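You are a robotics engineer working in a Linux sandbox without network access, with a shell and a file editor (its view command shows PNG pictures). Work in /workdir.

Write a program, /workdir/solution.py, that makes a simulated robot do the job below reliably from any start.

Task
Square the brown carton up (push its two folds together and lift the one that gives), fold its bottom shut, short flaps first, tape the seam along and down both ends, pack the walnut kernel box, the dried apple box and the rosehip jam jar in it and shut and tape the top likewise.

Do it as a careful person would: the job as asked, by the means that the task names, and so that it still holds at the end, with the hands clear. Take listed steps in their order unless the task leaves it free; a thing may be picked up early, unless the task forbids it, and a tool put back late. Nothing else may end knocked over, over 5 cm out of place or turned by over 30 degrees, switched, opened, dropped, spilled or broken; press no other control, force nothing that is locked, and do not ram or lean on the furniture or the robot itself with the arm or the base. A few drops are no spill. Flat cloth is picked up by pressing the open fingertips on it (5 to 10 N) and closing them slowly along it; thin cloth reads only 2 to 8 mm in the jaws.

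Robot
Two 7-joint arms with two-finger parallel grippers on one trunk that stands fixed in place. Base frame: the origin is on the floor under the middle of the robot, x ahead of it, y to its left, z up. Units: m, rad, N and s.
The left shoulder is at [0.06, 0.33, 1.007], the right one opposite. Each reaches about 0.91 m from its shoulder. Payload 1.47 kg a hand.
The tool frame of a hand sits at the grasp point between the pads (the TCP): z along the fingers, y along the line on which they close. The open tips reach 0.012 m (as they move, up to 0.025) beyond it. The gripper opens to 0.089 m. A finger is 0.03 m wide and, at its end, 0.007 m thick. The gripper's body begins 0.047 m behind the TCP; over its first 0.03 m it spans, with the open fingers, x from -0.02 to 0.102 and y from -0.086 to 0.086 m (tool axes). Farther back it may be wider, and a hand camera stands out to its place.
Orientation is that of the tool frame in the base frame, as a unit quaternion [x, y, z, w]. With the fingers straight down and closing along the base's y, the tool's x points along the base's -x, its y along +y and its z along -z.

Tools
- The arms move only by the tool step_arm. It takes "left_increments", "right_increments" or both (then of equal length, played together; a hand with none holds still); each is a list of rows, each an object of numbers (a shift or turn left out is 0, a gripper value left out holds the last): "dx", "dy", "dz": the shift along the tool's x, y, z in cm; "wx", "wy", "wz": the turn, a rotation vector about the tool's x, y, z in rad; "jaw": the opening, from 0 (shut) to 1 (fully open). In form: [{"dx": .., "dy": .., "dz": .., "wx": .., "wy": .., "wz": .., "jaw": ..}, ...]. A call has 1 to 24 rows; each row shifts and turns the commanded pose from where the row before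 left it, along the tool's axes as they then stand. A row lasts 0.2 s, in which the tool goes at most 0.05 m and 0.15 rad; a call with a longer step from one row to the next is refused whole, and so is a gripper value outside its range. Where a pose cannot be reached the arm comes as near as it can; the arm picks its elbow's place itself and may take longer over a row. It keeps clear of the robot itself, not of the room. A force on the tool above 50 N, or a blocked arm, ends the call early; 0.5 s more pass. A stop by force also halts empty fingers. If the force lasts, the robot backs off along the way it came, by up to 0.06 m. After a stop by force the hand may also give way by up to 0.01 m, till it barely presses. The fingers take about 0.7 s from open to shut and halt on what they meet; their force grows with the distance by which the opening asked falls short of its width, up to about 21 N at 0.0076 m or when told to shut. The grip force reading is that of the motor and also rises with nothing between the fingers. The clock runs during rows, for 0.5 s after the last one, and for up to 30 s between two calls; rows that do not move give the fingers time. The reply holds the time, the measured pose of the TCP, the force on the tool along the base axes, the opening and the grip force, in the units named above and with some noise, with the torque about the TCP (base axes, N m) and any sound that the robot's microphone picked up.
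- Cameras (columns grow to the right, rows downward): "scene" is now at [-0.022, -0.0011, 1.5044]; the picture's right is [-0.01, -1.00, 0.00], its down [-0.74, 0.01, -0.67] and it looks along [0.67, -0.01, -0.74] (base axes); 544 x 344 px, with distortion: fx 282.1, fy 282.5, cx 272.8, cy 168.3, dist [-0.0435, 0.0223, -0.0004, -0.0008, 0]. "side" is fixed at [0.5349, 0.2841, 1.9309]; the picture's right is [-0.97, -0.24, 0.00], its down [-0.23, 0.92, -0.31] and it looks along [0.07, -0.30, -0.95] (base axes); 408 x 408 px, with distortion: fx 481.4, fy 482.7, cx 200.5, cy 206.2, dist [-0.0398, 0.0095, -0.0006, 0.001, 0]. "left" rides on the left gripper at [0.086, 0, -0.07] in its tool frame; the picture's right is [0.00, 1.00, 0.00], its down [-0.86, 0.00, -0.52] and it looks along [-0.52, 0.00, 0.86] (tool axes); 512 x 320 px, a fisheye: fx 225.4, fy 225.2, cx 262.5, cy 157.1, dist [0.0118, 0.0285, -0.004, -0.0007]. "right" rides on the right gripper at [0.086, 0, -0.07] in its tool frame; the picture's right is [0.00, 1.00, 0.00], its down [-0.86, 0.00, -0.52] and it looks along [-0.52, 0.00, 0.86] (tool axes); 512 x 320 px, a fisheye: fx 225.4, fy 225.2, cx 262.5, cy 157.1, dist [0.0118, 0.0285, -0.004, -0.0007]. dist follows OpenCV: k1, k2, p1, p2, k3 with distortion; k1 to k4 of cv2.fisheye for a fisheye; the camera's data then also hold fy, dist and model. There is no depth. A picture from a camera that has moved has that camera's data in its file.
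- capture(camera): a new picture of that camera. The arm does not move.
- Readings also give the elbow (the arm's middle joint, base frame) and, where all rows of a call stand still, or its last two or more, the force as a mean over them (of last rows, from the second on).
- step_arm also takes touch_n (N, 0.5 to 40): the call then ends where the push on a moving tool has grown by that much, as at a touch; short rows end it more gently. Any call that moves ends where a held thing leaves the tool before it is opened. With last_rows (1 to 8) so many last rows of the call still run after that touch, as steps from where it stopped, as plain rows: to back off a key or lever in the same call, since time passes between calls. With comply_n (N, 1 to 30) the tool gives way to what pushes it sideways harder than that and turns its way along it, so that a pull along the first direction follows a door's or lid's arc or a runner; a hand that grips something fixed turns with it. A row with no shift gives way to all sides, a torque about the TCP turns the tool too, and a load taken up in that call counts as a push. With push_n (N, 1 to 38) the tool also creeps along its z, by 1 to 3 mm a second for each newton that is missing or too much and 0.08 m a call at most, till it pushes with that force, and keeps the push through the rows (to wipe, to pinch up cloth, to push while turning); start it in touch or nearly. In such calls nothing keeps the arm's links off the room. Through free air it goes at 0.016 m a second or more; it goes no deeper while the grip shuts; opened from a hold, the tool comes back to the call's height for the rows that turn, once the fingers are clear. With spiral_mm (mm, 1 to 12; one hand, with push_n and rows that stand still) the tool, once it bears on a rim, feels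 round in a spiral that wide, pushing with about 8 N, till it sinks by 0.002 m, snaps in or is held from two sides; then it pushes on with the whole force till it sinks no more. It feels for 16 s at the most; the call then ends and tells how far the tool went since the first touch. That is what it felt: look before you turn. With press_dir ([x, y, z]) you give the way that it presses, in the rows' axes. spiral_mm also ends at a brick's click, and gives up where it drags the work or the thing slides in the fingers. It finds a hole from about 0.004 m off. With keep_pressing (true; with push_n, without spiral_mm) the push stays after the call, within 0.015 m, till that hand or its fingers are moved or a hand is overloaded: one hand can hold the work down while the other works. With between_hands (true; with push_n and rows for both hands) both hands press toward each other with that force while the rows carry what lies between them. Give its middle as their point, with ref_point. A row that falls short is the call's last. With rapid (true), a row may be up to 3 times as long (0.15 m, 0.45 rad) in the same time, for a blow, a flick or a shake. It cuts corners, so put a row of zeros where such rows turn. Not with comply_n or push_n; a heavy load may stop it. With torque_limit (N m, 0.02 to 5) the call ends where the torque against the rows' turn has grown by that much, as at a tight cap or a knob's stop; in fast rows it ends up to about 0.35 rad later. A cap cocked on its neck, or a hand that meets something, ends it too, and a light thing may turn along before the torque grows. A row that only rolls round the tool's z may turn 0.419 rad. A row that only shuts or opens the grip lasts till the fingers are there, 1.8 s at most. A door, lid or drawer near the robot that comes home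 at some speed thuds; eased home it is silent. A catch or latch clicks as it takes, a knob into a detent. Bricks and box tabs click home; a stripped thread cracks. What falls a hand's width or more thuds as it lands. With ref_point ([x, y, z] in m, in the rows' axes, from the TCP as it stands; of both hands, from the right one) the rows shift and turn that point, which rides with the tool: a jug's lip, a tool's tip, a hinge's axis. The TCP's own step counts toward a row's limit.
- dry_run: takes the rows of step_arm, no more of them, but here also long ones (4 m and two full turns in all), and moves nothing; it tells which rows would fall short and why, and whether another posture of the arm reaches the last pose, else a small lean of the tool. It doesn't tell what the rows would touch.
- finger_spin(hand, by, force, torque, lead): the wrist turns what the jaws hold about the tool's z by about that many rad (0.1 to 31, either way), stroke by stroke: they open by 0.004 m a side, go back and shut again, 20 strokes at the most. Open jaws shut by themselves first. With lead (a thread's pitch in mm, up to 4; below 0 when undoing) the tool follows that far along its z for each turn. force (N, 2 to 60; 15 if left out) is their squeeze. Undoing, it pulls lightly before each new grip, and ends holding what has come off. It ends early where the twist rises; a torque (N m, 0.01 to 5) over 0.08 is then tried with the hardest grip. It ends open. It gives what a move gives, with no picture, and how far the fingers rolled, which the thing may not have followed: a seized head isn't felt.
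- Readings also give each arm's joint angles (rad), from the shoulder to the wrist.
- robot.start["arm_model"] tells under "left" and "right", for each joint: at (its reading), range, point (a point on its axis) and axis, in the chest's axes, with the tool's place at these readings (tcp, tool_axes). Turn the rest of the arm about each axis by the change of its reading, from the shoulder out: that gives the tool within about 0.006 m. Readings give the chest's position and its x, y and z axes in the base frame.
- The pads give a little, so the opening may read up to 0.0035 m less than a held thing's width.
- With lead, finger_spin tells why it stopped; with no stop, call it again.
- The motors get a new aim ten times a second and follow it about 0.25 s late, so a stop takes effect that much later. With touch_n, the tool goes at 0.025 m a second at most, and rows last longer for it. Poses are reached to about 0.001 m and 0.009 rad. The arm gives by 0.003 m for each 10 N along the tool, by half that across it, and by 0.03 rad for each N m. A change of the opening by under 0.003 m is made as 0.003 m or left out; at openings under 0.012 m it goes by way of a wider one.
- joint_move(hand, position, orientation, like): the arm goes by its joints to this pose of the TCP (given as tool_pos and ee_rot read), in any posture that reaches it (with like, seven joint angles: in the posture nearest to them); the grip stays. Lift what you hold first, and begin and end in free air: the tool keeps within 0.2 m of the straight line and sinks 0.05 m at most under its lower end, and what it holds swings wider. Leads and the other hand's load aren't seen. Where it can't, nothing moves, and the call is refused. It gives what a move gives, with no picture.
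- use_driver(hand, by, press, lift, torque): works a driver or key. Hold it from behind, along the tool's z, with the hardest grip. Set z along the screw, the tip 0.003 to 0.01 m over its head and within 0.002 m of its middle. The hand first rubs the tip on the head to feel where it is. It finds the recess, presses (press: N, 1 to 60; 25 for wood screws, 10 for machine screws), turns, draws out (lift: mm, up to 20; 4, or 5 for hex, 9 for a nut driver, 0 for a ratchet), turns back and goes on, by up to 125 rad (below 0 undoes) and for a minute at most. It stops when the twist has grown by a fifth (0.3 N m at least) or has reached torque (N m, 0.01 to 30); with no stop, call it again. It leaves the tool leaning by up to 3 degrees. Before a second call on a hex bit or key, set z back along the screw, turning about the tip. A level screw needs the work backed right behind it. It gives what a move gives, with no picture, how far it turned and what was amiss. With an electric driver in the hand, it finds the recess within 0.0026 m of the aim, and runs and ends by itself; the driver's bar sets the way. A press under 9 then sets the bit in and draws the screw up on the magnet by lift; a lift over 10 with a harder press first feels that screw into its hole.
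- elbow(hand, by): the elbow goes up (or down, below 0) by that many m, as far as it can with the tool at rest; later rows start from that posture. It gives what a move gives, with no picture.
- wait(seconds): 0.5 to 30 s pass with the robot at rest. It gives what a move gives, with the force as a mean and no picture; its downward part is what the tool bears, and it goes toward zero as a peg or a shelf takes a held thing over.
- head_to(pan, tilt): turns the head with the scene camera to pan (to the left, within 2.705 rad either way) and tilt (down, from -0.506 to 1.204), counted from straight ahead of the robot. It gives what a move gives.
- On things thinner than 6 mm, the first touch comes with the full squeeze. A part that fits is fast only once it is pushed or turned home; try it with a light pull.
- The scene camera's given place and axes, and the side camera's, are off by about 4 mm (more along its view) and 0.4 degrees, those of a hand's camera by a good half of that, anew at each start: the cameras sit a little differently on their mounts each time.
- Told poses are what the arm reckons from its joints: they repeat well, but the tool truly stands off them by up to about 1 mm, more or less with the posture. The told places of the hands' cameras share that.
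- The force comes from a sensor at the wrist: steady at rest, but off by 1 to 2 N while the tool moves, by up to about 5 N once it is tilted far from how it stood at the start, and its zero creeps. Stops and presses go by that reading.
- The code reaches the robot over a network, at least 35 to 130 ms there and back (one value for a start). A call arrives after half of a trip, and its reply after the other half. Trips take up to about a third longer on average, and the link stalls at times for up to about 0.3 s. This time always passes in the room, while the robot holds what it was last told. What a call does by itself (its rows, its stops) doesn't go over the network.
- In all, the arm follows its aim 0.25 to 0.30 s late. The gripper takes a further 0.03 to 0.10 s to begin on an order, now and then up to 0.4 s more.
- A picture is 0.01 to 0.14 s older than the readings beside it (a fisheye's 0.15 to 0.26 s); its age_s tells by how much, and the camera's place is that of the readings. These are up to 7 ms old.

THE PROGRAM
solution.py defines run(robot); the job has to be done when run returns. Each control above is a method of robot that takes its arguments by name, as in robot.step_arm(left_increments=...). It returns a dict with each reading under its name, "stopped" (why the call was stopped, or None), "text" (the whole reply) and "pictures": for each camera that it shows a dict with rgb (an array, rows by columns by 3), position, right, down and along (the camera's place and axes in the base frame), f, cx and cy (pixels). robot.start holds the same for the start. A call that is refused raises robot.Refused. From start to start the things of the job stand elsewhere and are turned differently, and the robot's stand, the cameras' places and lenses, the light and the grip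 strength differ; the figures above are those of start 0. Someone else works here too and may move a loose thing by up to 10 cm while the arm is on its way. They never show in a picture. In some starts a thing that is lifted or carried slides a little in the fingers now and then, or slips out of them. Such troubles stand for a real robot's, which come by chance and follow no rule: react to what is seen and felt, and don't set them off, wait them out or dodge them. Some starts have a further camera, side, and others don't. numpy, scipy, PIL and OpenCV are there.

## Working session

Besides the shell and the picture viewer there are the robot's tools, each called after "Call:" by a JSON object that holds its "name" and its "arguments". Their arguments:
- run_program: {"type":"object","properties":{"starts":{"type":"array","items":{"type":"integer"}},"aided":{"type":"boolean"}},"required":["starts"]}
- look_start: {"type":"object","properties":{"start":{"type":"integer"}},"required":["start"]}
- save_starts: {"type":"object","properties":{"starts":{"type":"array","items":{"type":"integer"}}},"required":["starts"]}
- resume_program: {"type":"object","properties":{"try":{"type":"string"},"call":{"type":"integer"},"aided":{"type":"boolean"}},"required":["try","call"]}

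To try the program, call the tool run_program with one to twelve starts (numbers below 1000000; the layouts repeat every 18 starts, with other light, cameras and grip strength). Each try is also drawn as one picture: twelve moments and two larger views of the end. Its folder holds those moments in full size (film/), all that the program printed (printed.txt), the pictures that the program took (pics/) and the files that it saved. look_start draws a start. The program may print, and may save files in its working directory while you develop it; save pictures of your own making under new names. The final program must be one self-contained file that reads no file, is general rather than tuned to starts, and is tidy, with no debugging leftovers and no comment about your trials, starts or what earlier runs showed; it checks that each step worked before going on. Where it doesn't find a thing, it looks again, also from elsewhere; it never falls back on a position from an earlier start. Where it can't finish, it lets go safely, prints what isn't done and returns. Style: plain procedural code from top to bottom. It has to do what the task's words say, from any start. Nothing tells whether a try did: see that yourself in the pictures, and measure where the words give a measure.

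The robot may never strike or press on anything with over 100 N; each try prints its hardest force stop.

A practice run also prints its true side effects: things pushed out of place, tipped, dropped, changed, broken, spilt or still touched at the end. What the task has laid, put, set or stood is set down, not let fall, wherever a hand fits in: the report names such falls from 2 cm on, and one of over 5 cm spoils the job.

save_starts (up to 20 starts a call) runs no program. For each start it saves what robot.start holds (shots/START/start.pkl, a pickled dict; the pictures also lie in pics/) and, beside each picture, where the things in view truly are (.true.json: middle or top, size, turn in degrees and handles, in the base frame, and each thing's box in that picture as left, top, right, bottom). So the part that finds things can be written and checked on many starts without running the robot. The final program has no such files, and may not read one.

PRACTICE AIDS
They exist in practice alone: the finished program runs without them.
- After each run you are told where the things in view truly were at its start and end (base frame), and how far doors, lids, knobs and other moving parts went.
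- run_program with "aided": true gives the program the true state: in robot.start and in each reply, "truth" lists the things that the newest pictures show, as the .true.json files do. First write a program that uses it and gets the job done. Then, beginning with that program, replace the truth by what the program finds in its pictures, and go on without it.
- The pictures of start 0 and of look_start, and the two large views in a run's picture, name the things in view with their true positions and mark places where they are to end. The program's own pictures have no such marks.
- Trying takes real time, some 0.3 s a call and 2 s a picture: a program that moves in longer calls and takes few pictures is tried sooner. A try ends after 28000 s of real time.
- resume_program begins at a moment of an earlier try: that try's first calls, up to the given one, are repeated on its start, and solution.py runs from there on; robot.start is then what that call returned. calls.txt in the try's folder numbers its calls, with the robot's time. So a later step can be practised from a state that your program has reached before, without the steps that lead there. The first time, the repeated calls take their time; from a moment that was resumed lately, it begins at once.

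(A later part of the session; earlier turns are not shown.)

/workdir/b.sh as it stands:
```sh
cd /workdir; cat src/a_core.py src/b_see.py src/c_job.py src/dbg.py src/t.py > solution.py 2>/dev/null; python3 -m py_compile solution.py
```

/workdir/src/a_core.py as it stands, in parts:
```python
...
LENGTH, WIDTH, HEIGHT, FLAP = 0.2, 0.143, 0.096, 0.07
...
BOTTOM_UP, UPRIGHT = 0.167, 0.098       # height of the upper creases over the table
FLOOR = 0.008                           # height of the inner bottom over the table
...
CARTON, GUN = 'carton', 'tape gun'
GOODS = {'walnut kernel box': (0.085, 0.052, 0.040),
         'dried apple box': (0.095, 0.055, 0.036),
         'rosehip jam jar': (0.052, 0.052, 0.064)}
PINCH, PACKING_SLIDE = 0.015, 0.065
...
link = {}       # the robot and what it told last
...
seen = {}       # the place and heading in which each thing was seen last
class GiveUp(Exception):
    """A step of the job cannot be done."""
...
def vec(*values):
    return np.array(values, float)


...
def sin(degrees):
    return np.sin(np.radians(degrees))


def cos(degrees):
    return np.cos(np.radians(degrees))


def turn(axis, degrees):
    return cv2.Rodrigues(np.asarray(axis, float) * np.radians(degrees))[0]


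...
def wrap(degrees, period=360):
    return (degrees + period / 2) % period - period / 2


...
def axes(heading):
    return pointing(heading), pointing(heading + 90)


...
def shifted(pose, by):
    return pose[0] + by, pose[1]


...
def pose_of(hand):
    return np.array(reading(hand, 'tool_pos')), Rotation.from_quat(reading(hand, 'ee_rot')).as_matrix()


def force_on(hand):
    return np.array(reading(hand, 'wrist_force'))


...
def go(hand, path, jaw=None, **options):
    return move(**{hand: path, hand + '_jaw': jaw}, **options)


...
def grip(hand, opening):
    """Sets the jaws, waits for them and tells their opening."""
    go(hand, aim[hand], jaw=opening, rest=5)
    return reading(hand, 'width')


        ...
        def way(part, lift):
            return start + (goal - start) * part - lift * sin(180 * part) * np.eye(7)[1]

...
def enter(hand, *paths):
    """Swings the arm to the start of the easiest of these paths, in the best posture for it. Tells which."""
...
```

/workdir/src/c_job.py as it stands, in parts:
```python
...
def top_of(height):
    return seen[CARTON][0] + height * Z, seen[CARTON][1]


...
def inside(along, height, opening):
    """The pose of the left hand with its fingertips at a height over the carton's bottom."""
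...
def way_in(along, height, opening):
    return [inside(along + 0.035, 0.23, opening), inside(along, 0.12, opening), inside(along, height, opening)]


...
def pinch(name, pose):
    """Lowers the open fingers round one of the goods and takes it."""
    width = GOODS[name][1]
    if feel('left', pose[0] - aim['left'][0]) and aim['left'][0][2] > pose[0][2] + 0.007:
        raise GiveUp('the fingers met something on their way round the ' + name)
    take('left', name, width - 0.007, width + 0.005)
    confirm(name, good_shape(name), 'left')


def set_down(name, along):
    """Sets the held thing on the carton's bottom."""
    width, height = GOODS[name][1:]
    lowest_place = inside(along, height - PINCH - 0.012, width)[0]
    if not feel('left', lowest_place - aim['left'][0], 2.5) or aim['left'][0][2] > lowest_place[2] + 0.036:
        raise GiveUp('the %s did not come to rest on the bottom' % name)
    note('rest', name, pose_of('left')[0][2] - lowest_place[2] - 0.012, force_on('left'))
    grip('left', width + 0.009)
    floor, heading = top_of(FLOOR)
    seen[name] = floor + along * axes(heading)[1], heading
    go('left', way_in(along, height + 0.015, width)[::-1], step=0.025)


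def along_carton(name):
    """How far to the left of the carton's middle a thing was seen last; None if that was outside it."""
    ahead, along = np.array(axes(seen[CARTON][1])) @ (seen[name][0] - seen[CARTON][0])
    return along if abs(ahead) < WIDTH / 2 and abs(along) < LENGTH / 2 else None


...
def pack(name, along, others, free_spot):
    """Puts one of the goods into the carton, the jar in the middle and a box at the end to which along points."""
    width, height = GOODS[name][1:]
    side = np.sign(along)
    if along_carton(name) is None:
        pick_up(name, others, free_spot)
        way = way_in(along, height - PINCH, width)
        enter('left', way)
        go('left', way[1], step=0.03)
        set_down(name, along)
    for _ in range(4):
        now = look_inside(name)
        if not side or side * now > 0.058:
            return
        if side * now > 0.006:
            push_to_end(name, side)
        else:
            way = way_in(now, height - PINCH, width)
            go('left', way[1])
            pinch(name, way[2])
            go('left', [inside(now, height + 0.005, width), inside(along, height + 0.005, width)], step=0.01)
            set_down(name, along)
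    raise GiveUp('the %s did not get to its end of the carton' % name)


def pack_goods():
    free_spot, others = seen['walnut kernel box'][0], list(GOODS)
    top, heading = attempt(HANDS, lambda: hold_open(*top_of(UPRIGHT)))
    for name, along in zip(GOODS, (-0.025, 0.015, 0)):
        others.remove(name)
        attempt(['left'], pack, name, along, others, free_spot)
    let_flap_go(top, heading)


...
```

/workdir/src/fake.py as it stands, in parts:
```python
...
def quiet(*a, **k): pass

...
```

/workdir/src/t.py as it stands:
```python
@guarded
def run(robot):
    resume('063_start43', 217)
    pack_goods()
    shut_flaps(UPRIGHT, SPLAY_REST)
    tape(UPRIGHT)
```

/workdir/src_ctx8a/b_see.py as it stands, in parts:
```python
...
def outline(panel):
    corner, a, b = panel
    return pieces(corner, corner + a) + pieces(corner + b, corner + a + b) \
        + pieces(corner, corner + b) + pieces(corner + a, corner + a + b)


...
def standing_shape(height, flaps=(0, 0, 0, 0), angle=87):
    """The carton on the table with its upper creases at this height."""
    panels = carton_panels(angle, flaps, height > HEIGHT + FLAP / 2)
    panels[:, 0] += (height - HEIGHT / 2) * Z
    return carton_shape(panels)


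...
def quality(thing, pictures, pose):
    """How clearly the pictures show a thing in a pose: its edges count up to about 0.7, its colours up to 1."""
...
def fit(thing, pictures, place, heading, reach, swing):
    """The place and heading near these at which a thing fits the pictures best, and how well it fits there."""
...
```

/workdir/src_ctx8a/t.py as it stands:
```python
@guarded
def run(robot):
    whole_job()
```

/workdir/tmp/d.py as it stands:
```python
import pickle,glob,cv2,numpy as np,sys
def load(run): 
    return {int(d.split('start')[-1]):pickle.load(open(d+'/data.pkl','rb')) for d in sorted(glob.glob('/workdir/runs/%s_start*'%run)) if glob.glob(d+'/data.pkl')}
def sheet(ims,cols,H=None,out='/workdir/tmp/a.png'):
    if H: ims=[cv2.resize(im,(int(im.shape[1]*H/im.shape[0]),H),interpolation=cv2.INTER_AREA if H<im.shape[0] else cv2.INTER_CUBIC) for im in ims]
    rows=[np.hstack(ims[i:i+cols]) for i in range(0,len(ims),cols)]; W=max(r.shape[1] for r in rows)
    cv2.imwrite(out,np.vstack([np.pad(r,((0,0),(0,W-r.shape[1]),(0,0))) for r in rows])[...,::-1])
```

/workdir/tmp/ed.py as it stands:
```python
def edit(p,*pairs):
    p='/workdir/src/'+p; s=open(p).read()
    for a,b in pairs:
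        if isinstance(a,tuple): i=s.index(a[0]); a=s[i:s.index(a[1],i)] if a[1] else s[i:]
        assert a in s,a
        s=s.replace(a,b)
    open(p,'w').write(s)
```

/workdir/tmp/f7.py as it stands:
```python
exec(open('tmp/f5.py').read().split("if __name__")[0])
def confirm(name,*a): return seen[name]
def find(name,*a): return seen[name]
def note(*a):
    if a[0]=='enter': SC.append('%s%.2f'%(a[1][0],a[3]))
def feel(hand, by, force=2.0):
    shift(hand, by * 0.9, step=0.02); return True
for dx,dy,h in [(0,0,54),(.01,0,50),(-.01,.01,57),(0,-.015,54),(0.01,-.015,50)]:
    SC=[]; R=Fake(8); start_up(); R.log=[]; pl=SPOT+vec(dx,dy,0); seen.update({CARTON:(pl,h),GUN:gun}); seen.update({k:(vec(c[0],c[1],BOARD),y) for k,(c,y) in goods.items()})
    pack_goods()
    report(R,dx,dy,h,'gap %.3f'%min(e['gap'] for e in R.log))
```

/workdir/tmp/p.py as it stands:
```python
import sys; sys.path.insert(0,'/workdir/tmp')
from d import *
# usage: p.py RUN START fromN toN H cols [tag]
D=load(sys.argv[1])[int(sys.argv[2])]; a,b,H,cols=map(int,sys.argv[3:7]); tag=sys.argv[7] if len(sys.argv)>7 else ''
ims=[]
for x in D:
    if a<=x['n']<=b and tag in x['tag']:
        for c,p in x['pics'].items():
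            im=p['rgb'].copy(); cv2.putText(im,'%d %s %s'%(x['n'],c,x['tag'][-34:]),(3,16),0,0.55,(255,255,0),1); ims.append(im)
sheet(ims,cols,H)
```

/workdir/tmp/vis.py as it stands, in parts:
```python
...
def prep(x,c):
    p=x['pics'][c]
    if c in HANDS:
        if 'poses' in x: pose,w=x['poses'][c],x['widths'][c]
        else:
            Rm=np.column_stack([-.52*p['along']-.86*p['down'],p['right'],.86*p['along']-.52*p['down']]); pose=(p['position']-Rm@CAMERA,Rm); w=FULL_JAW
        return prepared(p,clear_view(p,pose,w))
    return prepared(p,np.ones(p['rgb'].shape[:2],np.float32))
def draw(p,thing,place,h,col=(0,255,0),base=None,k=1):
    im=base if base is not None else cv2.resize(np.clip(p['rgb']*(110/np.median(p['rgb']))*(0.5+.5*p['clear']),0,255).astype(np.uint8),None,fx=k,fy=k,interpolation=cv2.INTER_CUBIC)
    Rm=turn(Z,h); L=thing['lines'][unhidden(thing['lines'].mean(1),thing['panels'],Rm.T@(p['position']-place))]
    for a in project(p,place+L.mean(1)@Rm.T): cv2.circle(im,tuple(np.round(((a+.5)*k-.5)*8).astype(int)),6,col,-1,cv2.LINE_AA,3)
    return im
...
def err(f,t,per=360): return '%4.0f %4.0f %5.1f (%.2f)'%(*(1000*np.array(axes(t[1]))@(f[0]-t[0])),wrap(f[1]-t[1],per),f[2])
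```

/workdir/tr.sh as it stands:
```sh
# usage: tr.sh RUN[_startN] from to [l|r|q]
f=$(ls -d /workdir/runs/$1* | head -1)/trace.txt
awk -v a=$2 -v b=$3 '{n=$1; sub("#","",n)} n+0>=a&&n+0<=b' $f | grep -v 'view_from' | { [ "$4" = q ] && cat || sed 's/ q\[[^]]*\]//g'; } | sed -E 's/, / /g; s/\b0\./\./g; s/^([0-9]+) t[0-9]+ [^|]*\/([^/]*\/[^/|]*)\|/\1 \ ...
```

```bash
cd /workdir; cat > tmp/e1.py <<'E'
exec(open('tmp/ed.py').read())
edit('c_job.py',
("    return [inside(along + 0.035, 0.23, opening), inside(along, 0.12, opening), inside(along, height, opening)]",
"""    over = shifted(inside(along, 0.23, opening), 0.04 * axes(seen[CARTON][1])[1])
    return [over, inside(along, 0.12, opening), inside(along, height, opening)]"""))
E
python3 tmp/e1.py; sh b.sh; python3 tmp/f7.py
```

```text
0 0 54 gap 0.007 l0.91 r0.19 l0.53 l0.50 l0.36 l0.55 l0.82 l0.53 {}
0.01 0 50 gap 0.008 l0.93 r0.19 l0.53 l0.50 l0.36 l0.55 l0.82 l0.53 {}
-0.01 0.01 57 gap 0.005 l0.89 r0.20 l0.53 l0.52 l0.36 l0.64 l0.82 l0.55 {}
0 -0.015 54 gap 0.009 l0.93 r0.19 l0.53 l0.49 l0.36 l0.54 l0.82 l0.52 {}
0.01 -0.015 50 gap 0.010 l0.95 r0.20 l0.53 l0.49 l0.36 l0.53 l0.82 l0.52 {}
```

Call:
{"name": "resume_program", "arguments": {"try": "063_start43", "call": 217, "aided": true}}

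```text
start 43: the program ran to its end; ended at 740 s after 180 calls; force stops 0; side effects: parcel back top is still touched; parcel nuts is still touched; picture: runs/067_start43/film.png
truly, at the start (base frame, m): brown carton middle [0.662, -0.178, 0.742], turned -85.0 degrees; walnut kernel box middle [0.816, 0.161, 0.769], turned 102.0 degrees; brown carton inside top [0.62, -0.181, 0.813], turned -85.0 degrees; dried apple box middle [0.909, 0.181, 0.767], turned 108.0 degrees; rosehip jam jar middle [0.726, 0.142, 0.781], turned 112.0 degrees; brown carton front bottom flap middle [0.579, -0.185, 0.742], turned to 0.0 degrees (shut 90.0, open 0.0); brown carton left bottom flap middle [0.58, -0.155, 0.748], turned to 0.0 degrees (shut 90.0, open 0.0); brown carton back bottom flap middle [0.591, -0.324, 0.751], turned to 0.0 degrees (shut 90.0, open 0.0); brown carton left wall middle [0.66, -0.148, 0.748], turned to 2.0 degrees (shut 90.0, open 0.0); brown carton back wall middle [0.675, -0.317, 0.751], turned to 178.0 degrees (shut 90.0, open 0.0)
truly, at the end (base frame, m): brown carton middle [0.606, -0.101, 0.794], turned -38.0 degrees; walnut kernel box middle [0.619, -0.206, 0.769], turned -127.0 degrees; brown carton inside top [0.562, -0.157, 0.75], turned -38.0 degrees; dried apple box middle [0.563, -0.164, 0.763], turned -126.0 degrees; rosehip jam jar middle [0.726, 0.142, 0.781], turned 112.0 degrees; brown carton back top flap middle [0.499, -0.247, 0.842], turned to -81.3 degrees (shut 90.0, open 0.0); brown carton back bottom flap middle [0.544, -0.189, 0.742], turned to 88.5 degrees (shut 90.0, open 0.0); brown carton back wall middle [0.522, -0.218, 0.79], turned to 92.3 degrees (shut 90.0, open 0.0); brown carton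 front bottom flap middle [0.585, -0.128, 0.744], turned to 89.2 degrees (shut 90.0, open 0.0); brown carton right bottom flap middle [0.616, -0.2, 0.747], turned to 89.6 degrees (shut 90.0, open 0.0); brown carton left bottom flap middle [0.513, -0.117, 0.747], turned to 89.6 degrees (shut 90.0, open 0.0); brown carton right wall middle [0.644, -0.222, 0.792], turned to 87.7 degrees (shut 90.0, open 0.0); brown carton front top flap middle [0.604, -0.103, 0.878], turned to -0.0 degrees (shut 90.0, open 0.0); brown carton left wall middle [0.483, -0.097, 0.792], turned to 87.7 degrees (shut 90.0, open 0.0); brown carton right top flap middle [0.643, -0.224, 0.872], turned to -0.0 degrees (shut 90.0, open 0.0); brown carton left top flap middle [0.482, -0.099, 0.872], turned to 0.0 degrees (shut 90.0, open 0.0)
truly, parts that move: brown carton front bottom flap turns from 90 (shut) to 0 (open) degrees: 0 at the start, 0 to 90.1 on the way, 89.2 at the end; brown carton left bottom flap turns from 90 (shut) to 0 (open) degrees: 0 at the start, 0 to 89.8 on the way, 89.6 at the end; brown carton back bottom flap turns from 90 (shut) to 0 (open) degrees: 0 at the start, 0 to 90.1 on the way, 88.5 at the end; brown carton left wall turns from 90 (shut) to 0 (open) degrees: 2 at the start, 2 to 87.7 on the way, 87.7 at the end; brown carton back wall turns from 90 (shut) to 0 (open) degrees: 178 at the start, 92.3 to 178 on the way, 92.3 at the end; brown carton left top flap turns from 90 (shut) to 0 (open) degrees: 0 at the start, 0 to 0 on the way, 0 at the end; brown carton right top flap turns from 90 (shut) to 0 (open) degrees: -0 at the start, -0 to -0 on the way, -0 at the end; brown carton back top flap turns from 90 (shut) to 0 (open) degrees: 1.1 at the start, -107.6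 to 1.1 on the way, -81.3 at the end
#18 bent [1.100 1.8 1.8] [-0.100 -2.7 4.3]
#19 eased [1.000 2.0 1.5] [0.100 -1.100 5.7]
#26 pinch walnut kernel box 14 12 12
#35 see pack_goods/pack/pick_up/confirm walnut kernel box (0.782 0.175 -73) q1.26 moved 39 err -2 -2 -0.3 
Trying again, because the walnut kernel box is no longer where it was.
#43 pinch walnut kernel box 7 6 0
#53 drag 15 [0.0303 0.0091 -0.0000] [0.300 -0.100 0.700]
#54 dragged [-2.3 0.0000 4.8]
#59 pinch walnut kernel box 14 10 0
#84 rest walnut kernel box 0.0155 [0.200 -0.200 -0.100]
#92 pushed walnut kernel box [-4.3 3.4 1.8] [-0.0047 -0.0349]
#109 drag 45 [-0.0995 -0.0140 0.0000] [-0.700 -0.100 1.3]
#110 dragged [0.800 0.100 4.0]
#116 pinch dried apple box 14 10 0
#142 rest dried apple box 0.0169 [-0.500 0.300 0.500]
#152 !! pack_goods:1503/attempt:439/pack:1492/pinch:1424/take:323 step_arm F [-9.0 9.0 20.0] [4.0 -4.0 6.0]
Trying again, because the left hand missed the dried apple box.
#153 !! pack_goods:1503/attempt:445/withdraw:431 step_arm stopped in row 3 (left hand): the held thing left the tool; the commanded pose is now the measured one F [-0.0000 0.0000 1.000] [1.000 -0.0000 2.0]
Trying again, because the fingers met something on their way round the dried apple box.
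Trying again, because the fingers met something on their way round the dried apple box.
#180 GIVEUP the fingers met something on their way round the dried apple box
```

```bash
cd /workdir; sh tr.sh 067 82 97 l| cut -c1-150; sh tr.sh 067 140 166 l | cut -c1-160; python3 tmp/p.py 067 43 86 170 260 3 look_inside; python3 - <<'E'
import sys; sys.path.insert(0,'tmp')
from d import *
D=load('067')[43]
for x in D:
    if 'look_inside' in x['tag']:
        T=x['truth']; c=(np.array(T['brown carton']['centre'])+T['brown carton back wall']['centre'])/2 if 'brown carton back wall' in T and 'brown carton' in T else np.array(T['brown carton inside']['top']); h=np.radians(T['brown carton inside']['yaw']+90)
        A=np.array([[np.cos(h),np.sin(h),0],[-np.sin(h),np.cos(h),0],[0,0,1]])
        print(x['n'],[(k[:6],(A@(t['centre']-c*[1,1,0])).round(3).tolist()) for k,t in T.items() if 'box' in k])
E
```

```text
82 pack:1482/set_down:1432 | [.581 -.173 .818] F[-.1 .0 -.5] w0.0526 
83 pack:1482/set_down:1432 | [.581 -.174 .809] F[.1 -.1 .4] w0.0526 
84 pack:1482/set_down:1432 | [.581 -.174 .81] F[.2 -.2 -.1] w0.0526 
85 pack:1482/set_down:1435 | [.581 -.174 .81] F[-.1 .3 .5] w0.0616 
86 pack:1482/set_down:1438 | [.55 -.149 .999] F[.0 .1 .5] w0.0616 
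87 pack:1484/look_inside:1452 | [.531 -.135 1.004] F[.3 -.1 .5] w0.0710 
88 look:1552/look:524 | [.531 -.135 1.004] F[.0 .2 .5] w0.0710 
#89 see pack_goods/pack/look_inside carton (.564 -.160 54) q0.32 moved 4 err 1 -5 1.0 bb=89 bt=-82 fb=90 lb=90 lw=88 rb=90
#89 see pack_goods/pack/look_inside walnut kernel box (.589 -.180 49) q1.19 moved 8 err 1 -3 -.1 
90 pack:1488/push_to_end:1464 | [.55 -.154 .828] F[.0 .2 1.0] w0.0000 
91 pack:1488/push_to_end:1465 | [.55 -.155 .791] F[-.1 .0 .4] w0.0000 
92 pack:1488/push_to_end:1467 | [.586 -.182 .791] F[-4.3 3.4 1.8] w0.0000 
93 pack:1488/push_to_end:1470 | [.528 -.137 1.002] F[.2 -.1 -.1] w0.0000 
94 pack:1484/look_inside:1452 | [.527 -.137 1.003] F[.0 .2 .5] w0.0698 
95 look:1552/look:524 | [.527 -.137 1.003] F[-.4 .1 .6] w0.0698 
#96 see pack_goods/pack/look_inside carton (.566 -.162 54) q0.30 moved 3 err 1 -5 .7 bb=89 bt=-82 fb=90 lb=90 lw=88 rb=90
#96 see pack_goods/pack/look_inside walnut kernel box (.621 -.206 54) q1.08 moved 5 err -0 -2 -1.0 
140 pack:1482/set_down:1432 | [.551 -.155 .816] F[-.1 .1 .2] w0.0558 
141 pack:1482/set_down:1432 | [.552 -.156 .806] F[-.3 -.2 .6] w0.0558 
142 pack:1482/set_down:1432 | [.552 -.156 .807] F[-.5 .3 .5] w0.0558 
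143 pack:1482/set_down:1435 | [.552 -.155 .807] F[-.1 -.2 .4] w0.0644 
144 pack:1482/set_down:1438 | [.519 -.131 .998] F[-.1 .3 .6] w0.0644 
145 pack:1484/look_inside:1452 | [.53 -.14 1.004] F[-.2 -.1 .8] w0.0733 
146 look:1552/look:524 | [.53 -.14 1.003] F[.1 .1 .7] w0.0733 
#147 see pack_goods/pack/look_inside carton (.567 -.162 53) q0.29 moved 1 err 1 -8 .5 bb=88 bt=-82 fb=89 lb=90 lw=88 rb=90
#147 see pack_goods/pack/look_inside dried apple box (.560 -.164 49) q1.34 moved 13 err 0 -5 -1.7 
148 attempt:439/pack:1491 | [.561 -.161 .89] F[.0 .1 .7] w0.0733 
149 pack:1492/pinch:1422 | [.56 -.161 .818] F[.0 .4 .6] w0.0733 
150 pack:1492/pinch:1422 | [.56 -.162 .795] F[.0 .2 .9] w0.0733 
151 pack:1492/pinch:1422 | [.56 -.162 .795] F[.1 .2 .8] w0.0733 
152 pinch:1424/take:323 | [.56 -.163 .811] F[-9.4 8.7 20.2] w0.0218 
153 attempt:445/withdraw:431 | [.557 -.159 .844] F[-.4 .2 .8] w0.0000 
154 attempt:445/withdraw:431 | [.557 -.16 .845] F[-.2 .0 .5] w0.0000 
155 attempt:445/withdraw:432 | [.533 -.137 1.039] F[.2 .4 -.5] w0.0000 
156 pack:1484/look_inside:1452 | [.531 -.141 1.002] F[-.1 .0 .3] w0.0733 
157 look:1552/look:524 | [.531 -.141 1.002] F[-.1 .5 .5] w0.0733 
#158 see pack_goods/pack/look_inside carton (.569 -.163 53) q0.31 moved 2 err 1 -6 .7 bb=89 bt=-82 fb=89 lb=90 lw=88 rb=90
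#158 see pack_goods/pack/look_inside dried apple box (.565 -.166 54) q1.30 moved 6 err 0 -3 -.3 
159 attempt:439/pack:1491 | [.564 -.165 .887] F[-.3 .1 .4] w0.0733 
160 pack:1492/pinch:1422 | [.563 -.165 .816] F[.0 -.1 1.0] w0.0733 
161 pack:1492/pinch:1422 | [.563 -.165 .803] F[-.3 .5 1.3] w0.0733 
162 pack:1492/pinch:1422 | [.563 -.165 .803] F[-.1 .1 .5] w0.0733 
163 attempt:445/withdraw:431 | [.56 -.161 .853] F[-.1 .0 .4] w0.0733 
164 attempt:445/withdraw:432 | [.536 -.139 1.039] F[-.1 .3 .0] w0.0733 
165 pack:1484/look_inside:1452 | [.533 -.14 1.004] F[-.3 -.2 1.0] w0.0733 
166 look:1552/look:524 | [.533 -.14 1.003] F[-.4 .0 .7] w0.0733 
89 [('walnut', [-0.001, -0.034, 0.768]), ('dried ', [0.481, -0.075, 0.767])]
96 [('walnut', [-0.002, -0.074, 0.769]), ('dried ', [0.48, -0.073, 0.767])]
147 [('walnut', [-0.002, -0.074, 0.769]), ('dried ', [-0.005, 0.002, 0.765])]
158 [('walnut', [-0.002, -0.072, 0.769]), ('dried ', [-0.005, -0.002, 0.763])]
167 [('walnut', [-0.002, -0.072, 0.769]), ('dried ', [-0.005, -0.002, 0.763])]
176 [('walnut', [-0.003, -0.072, 0.769]), ('dried ', [-0.004, -0.002, 0.763])]
```

View /workdir/tmp/a.png

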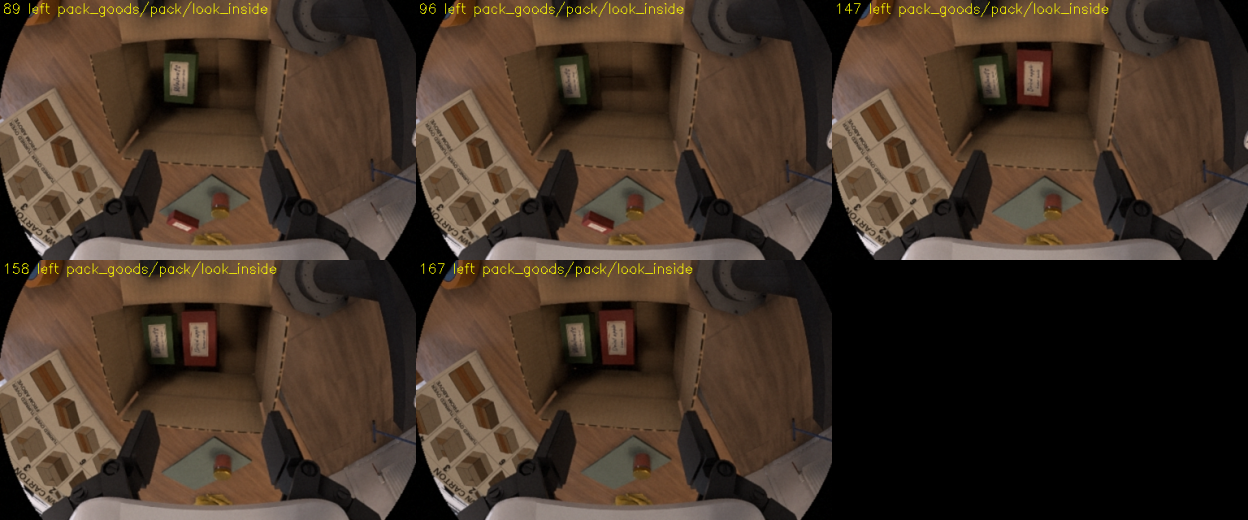

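```bash
cd /workdir; cat > tmp/e1.py <<'E'
exec(open('tmp/ed.py').read())
edit('c_job.py',
("pose[0][2] + 0.007:","pose[0][2] + 0.005:"),
(("def set_down(","def along_carton"),'''def set_down(name, along):
    """Sets the held thing on the carton's bottom. Close over it, the hand may move aside against a short flap."""
    width, height = GOODS[name][1:]
    entry = min(along, 0.01)
    go('left', way_in(entry, height + 0.012, width)[1:], step=0.015)
    go('left', inside(along, height + 0.012, width), step=0.006, rest=2)
    quiet('aside', force_on('left'))
    if np.abs(force_on('left') - link['free']).max() > 6 or not feel('left', -0.04 * Z, 2.5):
        raise GiveUp('the %s did not come to rest on the bottom' % name)
    note('rest', name, pose_of('left')[0][2] - inside(along, height - PINCH, width)[0][2], force_on('left'))
    grip('left', width + 0.009)
    floor, heading = top_of(FLOOR)
    seen[name] = floor + along * axes(heading)[1], heading
    go('left', [inside(along, height + 0.012, width)] + way_in(entry, height + 0.02, width)[::-1], step=0.02)


'''),
("    entry = min(along, 0.01)\n","    entry, zero = min(along, 0.01), force_on('left')\n"),
("link['free']","zero"),
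("""        way = way_in(along, height - PINCH, width)
        enter('left', way)
        go('left', way[1], step=0.03)
""","""        enter('left', way_in(min(along, 0.01), height - PINCH, width))
"""),
("""            way = way_in(now, height - PINCH, width)
            go('left', way[1])
            pinch(name, way[2])
            go('left', [inside(now, height + 0.005, width), inside(along, height + 0.005, width)], step=0.01)
""","""            way = way_in(now + side * 0.002, height - PINCH - 0.003, width)
            go('left', way[1], jaw=width + 0.014, rest=2)
            pinch(name, way[2])
"""),
("(-0.025, 0.015, 0)","(-0.025, 0.028, 0)"))
E
python3 tmp/e1.py; sed -i "s/resume('063_start43', 217)/resume('063_start43', 217)/" src/t.py; sh b.sh; python3 tmp/f7.py
```

```text
0 0 54 gap 0.007 l0.91 r0.19 l0.53 l0.50 l0.36 l0.55 l0.82 l0.53 {}
0.01 0 50 gap 0.008 l0.93 r0.19 l0.53 l0.50 l0.36 l0.54 l0.82 l0.53 {}
-0.01 0.01 57 gap 0.005 l0.89 r0.20 l0.53 l0.52 l0.36 l0.60 l0.82 l0.55 {}
0 -0.015 54 gap 0.009 l0.93 r0.19 l0.53 l0.49 l0.36 l0.53 l0.82 l0.52 {}
0.01 -0.015 50 gap 0.010 l0.95 r0.20 l0.53 l0.49 l0.36 l0.53 l0.82 l0.52 {}
```

Call:
{"name": "resume_program", "arguments": {"try": "063_start43", "call": 217, "aided": true}}

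```text
start 43: the program ran to its end; ended at 772 s after 202 calls; force stops 0; side effects: none; picture: runs/068_start43/film.png
truly, at the start (base frame, m): brown carton middle [0.662, -0.178, 0.742], turned -85.0 degrees; walnut kernel box middle [0.816, 0.161, 0.769], turned 102.0 degrees; brown carton inside top [0.62, -0.181, 0.813], turned -85.0 degrees; dried apple box middle [0.909, 0.181, 0.767], turned 108.0 degrees; rosehip jam jar middle [0.726, 0.142, 0.781], turned 112.0 degrees; brown carton front bottom flap middle [0.579, -0.185, 0.742], turned to 0.0 degrees (shut 90.0, open 0.0); brown carton left bottom flap middle [0.58, -0.155, 0.748], turned to 0.0 degrees (shut 90.0, open 0.0); brown carton back bottom flap middle [0.591, -0.324, 0.751], turned to 0.0 degrees (shut 90.0, open 0.0); brown carton left wall middle [0.66, -0.148, 0.748], turned to 2.0 degrees (shut 90.0, open 0.0); brown carton back wall middle [0.675, -0.317, 0.751], turned to 178.0 degrees (shut 90.0, open 0.0)
truly, at the end (base frame, m): brown carton middle [0.656, -0.141, 0.794], turned -36.0 degrees; walnut kernel box middle [0.674, -0.246, 0.769], turned -124.0 degrees; brown carton inside top [0.614, -0.198, 0.75], turned -36.0 degrees; dried apple box middle [0.555, -0.168, 0.767], turned -126.0 degrees; rosehip jam jar middle [0.617, -0.203, 0.776], turned 136.0 degrees; brown carton right top flap middle [0.673, -0.245, 0.856], turned to 56.1 degrees (shut 90.0, open 0.0); brown carton front top flap middle [0.654, -0.143, 0.878], turned to 0.2 degrees (shut 90.0, open 0.0); brown carton left top flap middle [0.558, -0.159, 0.853], turned to 61.1 degrees (shut 90.0, open 0.0); brown carton left wall middle [0.533, -0.14, 0.792], turned to 87.7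 degrees (shut 90.0, open 0.0); brown carton back top flap middle [0.557, -0.285, 0.857], turned to -55.8 degrees (shut 90.0, open 0.0); brown carton right wall middle [0.698, -0.26, 0.792], turned to 87.7 degrees (shut 90.0, open 0.0); brown carton back wall middle [0.576, -0.26, 0.79], turned to 92.3 degrees (shut 90.0, open 0.0); brown carton right bottom flap middle [0.669, -0.239, 0.747], turned to 89.6 degrees (shut 90.0, open 0.0); brown carton left bottom flap middle [0.564, -0.159, 0.747], turned to 89.6 degrees (shut 90.0, open 0.0); brown carton back bottom flap middle [0.598, -0.23, 0.742], turned to 88.3 degrees (shut 90.0, open 0.0); brown carton front bottom flap middle [0.636, -0.168, 0.744], turned to 89.2 degrees (shut 90.0, open 0.0)
truly, parts that move: brown carton front bottom flap turns from 90 (shut) to 0 (open) degrees: 0 at the start, 0 to 90.1 on the way, 89.2 at the end; brown carton left bottom flap turns from 90 (shut) to 0 (open) degrees: 0 at the start, 0 to 89.8 on the way, 89.6 at the end; brown carton back bottom flap turns from 90 (shut) to 0 (open) degrees: 0 at the start, 0 to 90.1 on the way, 88.3 at the end; brown carton left wall turns from 90 (shut) to 0 (open) degrees: 2 at the start, 2 to 87.7 on the way, 87.7 at the end; brown carton back wall turns from 90 (shut) to 0 (open) degrees: 178 at the start, 92.3 to 178 on the way, 92.3 at the end; brown carton left top flap turns from 90 (shut) to 0 (open) degrees: 0 at the start, -1.2 to 118.3 on the way, 61.1 at the end; brown carton right top flap turns from 90 (shut) to 0 (open) degrees: -0 at the start, -0 to 108.8 on the way, 56.1 at the end; brown carton back top flap turns from 90 (shut) to 0 (open) degrees: 1.1 at the start, -107.8 to 1.1 on the way, -55.8 at the end
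#18 bent [1.8 1.3 2.4] [0.200 -1.100 3.8]
#19 eased [1.5 1.8 2.2] [-0.100 -0.200 5.2]
#26 pinch walnut kernel box 14 12 12
#35 see pack_goods/pack/pick_up/confirm walnut kernel box (0.782 0.175 -73) q1.27 moved 39 err -2 -2 -0.3 
Trying again, because the walnut kernel box is no longer where it was.
#43 pinch walnut kernel box 7 6 0
#53 drag 15 [0.0298 0.0089 -0.0000] [0.0000 0.200 0.700]
#54 dragged [-1.9 -0.600 4.6]
#59 pinch walnut kernel box 14 10 0
#84 rest walnut kernel box 0.0143 [0.200 -0.100 0.600]
#92 pushed walnut kernel box [-0.400 0.400 0.400] [-0.0038 -0.0341]
#108 drag 45 [-0.0995 -0.0140 0.0000] [-0.100 0.200 1.3]
#109 dragged [1.6 0.0000 3.8]
#115 pinch dried apple box 14 10 0
#139 rest dried apple box 0.0227 [0.0000 0.0000 0.600]
#147 pushed dried apple box [0.500 0.200 0.500] [-0.0037 0.0349]
#156 pinch rosehip jam jar 0 6 0
#174 rest rosehip jam jar -0.0007 [-0.300 0.200 -1.100]
#202 UNSEEN shut_flaps carton (0.621 -0.202 54) q0.19 moved 11 err 2 -4 -0.1 bb=88 bt=-56 fb=89 lb=90 lt=61 lw=88 rb=90 rt=56
#202 GIVEUP the short flaps are not folded
```

```bash
cd /workdir; cat > tmp/v7.py <<'E'
exec(open('tmp/vis.py').read())
ims=[]
for run in ('063','068'):
  for s,D in load(run).items():
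    for x in D:
      if x['tag']=='shut_flaps':
        T=x['truth']; top=run=='068'; H=UPRIGHT if top else BOTTOM_UP; near=-56 if top else 0
        P=[prep(x,c) for c in x['pics']]; pl,h=x['seen'][CARTON]; out=[]
        shut=T.get(C+' back bottom flap',{}).get('now',0)>80 and not top
        for fl in ([(near,0,58,58),(near,0,0,0),(near,0,58,0),(near,0,0,58),(90,90,90,90),(45,45,58,58),(90,45,90,90)]):
            f=fit(standing_shape(H,fl),P,pl,h,0.03,10); out.append('%.2f'%f[2])
        print(run,s,x['n'],shut,*out)
        f=fit(standing_shape(H,(90,90,90,90) if shut else (near,0,58,58)),P,pl,h,0.03,10)
        if s==43: ims+=[draw(p,standing_shape(H,(90,90,90,90) if shut else (near,0,58,58)),f[0],f[1]) for p in P]
sheet(ims,2,300)
E
python3 tmp/v7.py
```

```text
063 43 93 False 0.19 0.19 0.19 0.19 0.16 0.12 0.15
063 43 114 True 0.08 0.07 0.07 0.08 0.28 0.09 0.19
063 44 93 False 0.25 0.22 0.24 0.23 0.16 0.16 0.13
063 44 114 True 0.12 0.10 0.10 0.12 0.36 0.13 0.23
068 43 202 False 0.20 0.14 0.18 0.15 0.13 0.13 0.12
```

View /workdir/tmp/a.png

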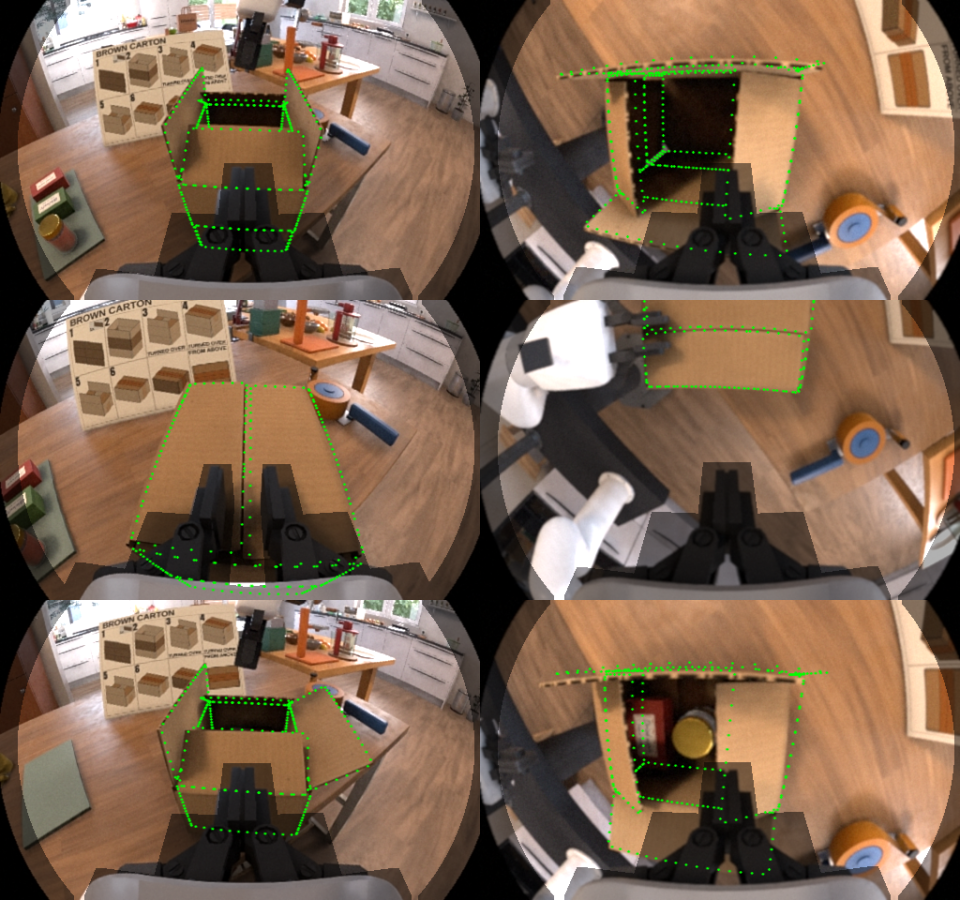

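```bash
cd /workdir; cat > tmp/v8.py <<'E'
exec(open('tmp/vis.py').read())
def standing2(height, flaps=(0,0,0,0), depth=0.012):
    s=standing_shape(height,flaps)
    dark=(vec(-WIDTH/2+.004,-LENGTH/2+.002,height-depth),(WIDTH-.008)*X,(LENGTH-.004)*Y)
    s['panels']=np.concatenate([s['panels'],[dark]]); return s
def flap_angle(height,flaps,i,P,pose):
    best=[]
    for a in range(-15,100,3):
        fl=list(flaps); fl[i]=a; s=standing2(height,fl); n=3 if height>.13 else 2
        s['lines']=np.array(outline(s['panels'][n*i+1]))
        s['lines']=s['lines'][s['lines'][:,:,2].max(1)>height-0.003]
        best.append((max(quality(s,[p],pose) for p in P),a))
    return best
R={}
for run in ('063','066','067','068'):
  for s,D in load(run).items():
    for x in D:
      T=x['truth']; tag=x['tag']
      if not(C in T and C+' back wall' in T) or not any(k in tag for k in ('shut_flaps','turn_over','hold_open','look_inside','stand_carton','tape')) or 'gun' in tag: continue
      if tag=='stand_carton/confirm': continue
      t=((np.array(T[C]['centre'])+T[C+' back wall']['centre'])/2,wrap(T[C]['yaw']+90,180)); up=T[C]['centre'][2]<.82
      H=UPRIGHT if up else BOTTOM_UP; e='top' if up else 'bottom'
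      g=lambda k:T.get('%s %s %s flap'%(C,k,e),{}).get('now',0)
      fl=(g('back'),g('front'),g('left'),g('right')) if up else (g('back'),g('back'),g('left'),g('right'))
      if not up and fl[0]>80: fl=(90,)*4
      P=[prep(x,c) for c in x['pics']]; pl,h=x['seen'][CARTON]
      a=fit(standing_shape(H,fl),P,pl,h,0.03,10); b=fit(standing2(H,fl),P,pl,h,0.03,10)
      out=''
      if tag=='shut_flaps' and fl[2]<80 or tag=='shut_flaps/confirm':
        for i in (2,3):
            B=flap_angle(H,fl,i,P,(b[0],turn(Z,b[1]))); m=max(B); other=max(q for q in B if abs(q[1]-m[1])>20); out+=' %d(%.2f/%.2f) true %d;'%(m[1],m[0],other[0],fl[i])
      print(run,s,x['n'],tag[-22:].ljust(22),err(a,t,180),'|',err(b,t,180),out)
E
python3 tmp/v8.py
```

```text
063 43 77 stand_carton              3   -1  -1.3 (0.31) |    2   -1  -1.1 (0.38) 
063 43 86 shut_flaps/confirm       -2   -0  -1.1 (0.28) |   -2   -0  -1.3 (0.27)  -3(0.37/0.16) true 0; 0(0.39/0.11) true 0;
063 43 93 shut_flaps                4   -2   0.6 (0.27) |    4   -2   0.4 (0.29)  48(0.43/0.36) true 52; 48(0.51/0.21) true 50;
063 43 114 shut_flaps                0    0  -0.2 (0.28) |    0    0  -0.2 (0.28) 
063 43 141 tape                      3   -4   1.0 (0.42) |    3   -4   1.0 (0.42) 
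063 43 198 tape/check_tape           2   -1  -0.9 (0.24) |    2   -1  -0.9 (0.24) 
063 43 208 turn_over/confirm        -1   -2  -0.3 (0.47) |   -1   -2  -0.3 (0.47) 
063 43 217 turn_over                 2   -2   1.2 (0.27) |    2   -2   0.9 (0.26) 
063 43 222 oods/hold_open/confirm   -7   -0   5.2 (0.24) |   -7   -0   5.2 (0.27) 
063 44 77 stand_carton             -2    3  -1.3 (0.27) |   -4    4   0.0 (0.33) 
063 44 86 shut_flaps/confirm       -3    2  -1.1 (0.29) |   -3    2  -0.8 (0.27)  -3(0.47/0.16) true 0; 0(0.47/0.17) true 0;
063 44 93 shut_flaps               -3    2  -0.2 (0.32) |   -3    3  -0.5 (0.33)  54(0.53/0.36) true 52; 48(0.53/0.33) true 50;
063 44 114 shut_flaps               -1    4   0.4 (0.36) |   -1    4   0.4 (0.37) 
063 44 143 tape                     -1    5   0.4 (0.39) |   -1    5   0.4 (0.40) 
063 44 197 tape/check_tape          -1    1   0.3 (0.23) |   -1    1   0.3 (0.23) 
063 44 207 turn_over/confirm        -1    1  -1.5 (0.37) |   -1    1  -1.5 (0.37) 
063 44 216 turn_over                -2    4   1.2 (0.31) |   -2    4   1.7 (0.30) 
063 44 221 oods/hold_open/confirm    1    6   0.1 (0.29) |    1    6   0.1 (0.31) 
066 43 11 oods/hold_open/confirm    2   -8  -0.7 (0.26) |    2   -8  -1.2 (0.28) 
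066 43 23 oods/hold_open/confirm    4   -5  -0.0 (0.37) |    4   -6  -0.5 (0.39) 
067 43 11 oods/hold_open/confirm    2   -8  -2.0 (0.26) |    2   -7  -1.5 (0.28) 
067 43 23 oods/hold_open/confirm    4   -6   0.7 (0.36) |    4   -7   0.2 (0.38) 
067 43 89 goods/pack/look_inside    1   -5   1.0 (0.32) |    1   -6   0.7 (0.32) 
067 43 96 goods/pack/look_inside    1   -5   0.7 (0.30) |    0   -5   0.7 (0.33) 
067 43 147 goods/pack/look_inside    1   -8   0.5 (0.29) |    1   -8   0.5 (0.32) 
067 43 158 goods/pack/look_inside    1   -6   0.7 (0.31) |    0   -5   0.7 (0.34) 
067 43 167 goods/pack/look_inside    1   -8   0.2 (0.30) |    1   -7   0.2 (0.33) 
067 43 176 goods/pack/look_inside    1   -6   0.4 (0.31) |    0   -5   0.4 (0.33) 
068 43 11 oods/hold_open/confirm    2   -7  -0.7 (0.26) |    2   -7  -0.7 (0.28) 
068 43 23 oods/hold_open/confirm    4   -5   0.5 (0.35) |    3   -6  -0.3 (0.38) 
068 43 89 goods/pack/look_inside    1   -5  -0.0 (0.31) |    1   -7  -0.3 (0.31) 
068 43 96 goods/pack/look_inside    1   -5   1.0 (0.29) |    1   -5   0.5 (0.33) 
068 43 144 goods/pack/look_inside    1   -7  -0.1 (0.31) |    1   -7   0.2 (0.34) 
068 43 151 goods/pack/look_inside    1   -3   0.2 (0.30) |    0   -5  -0.1 (0.33) 
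068 43 179 goods/pack/look_inside    0   -5   0.5 (0.30) |    0   -6   0.2 (0.33) 
068 43 195 shut_flaps/confirm       -0   -3   2.3 (0.24) |   -0   -6   0.8 (0.24)  -3(0.34/0.19) true -1; -6(0.52/0.28) true 0;
068 43 202 shut_flaps                1   -5   0.7 (0.20) |    2   -5  -0.2 (0.21)  57(0.40/0.28) true 61; 54(0.39/0.20) true 56;
```

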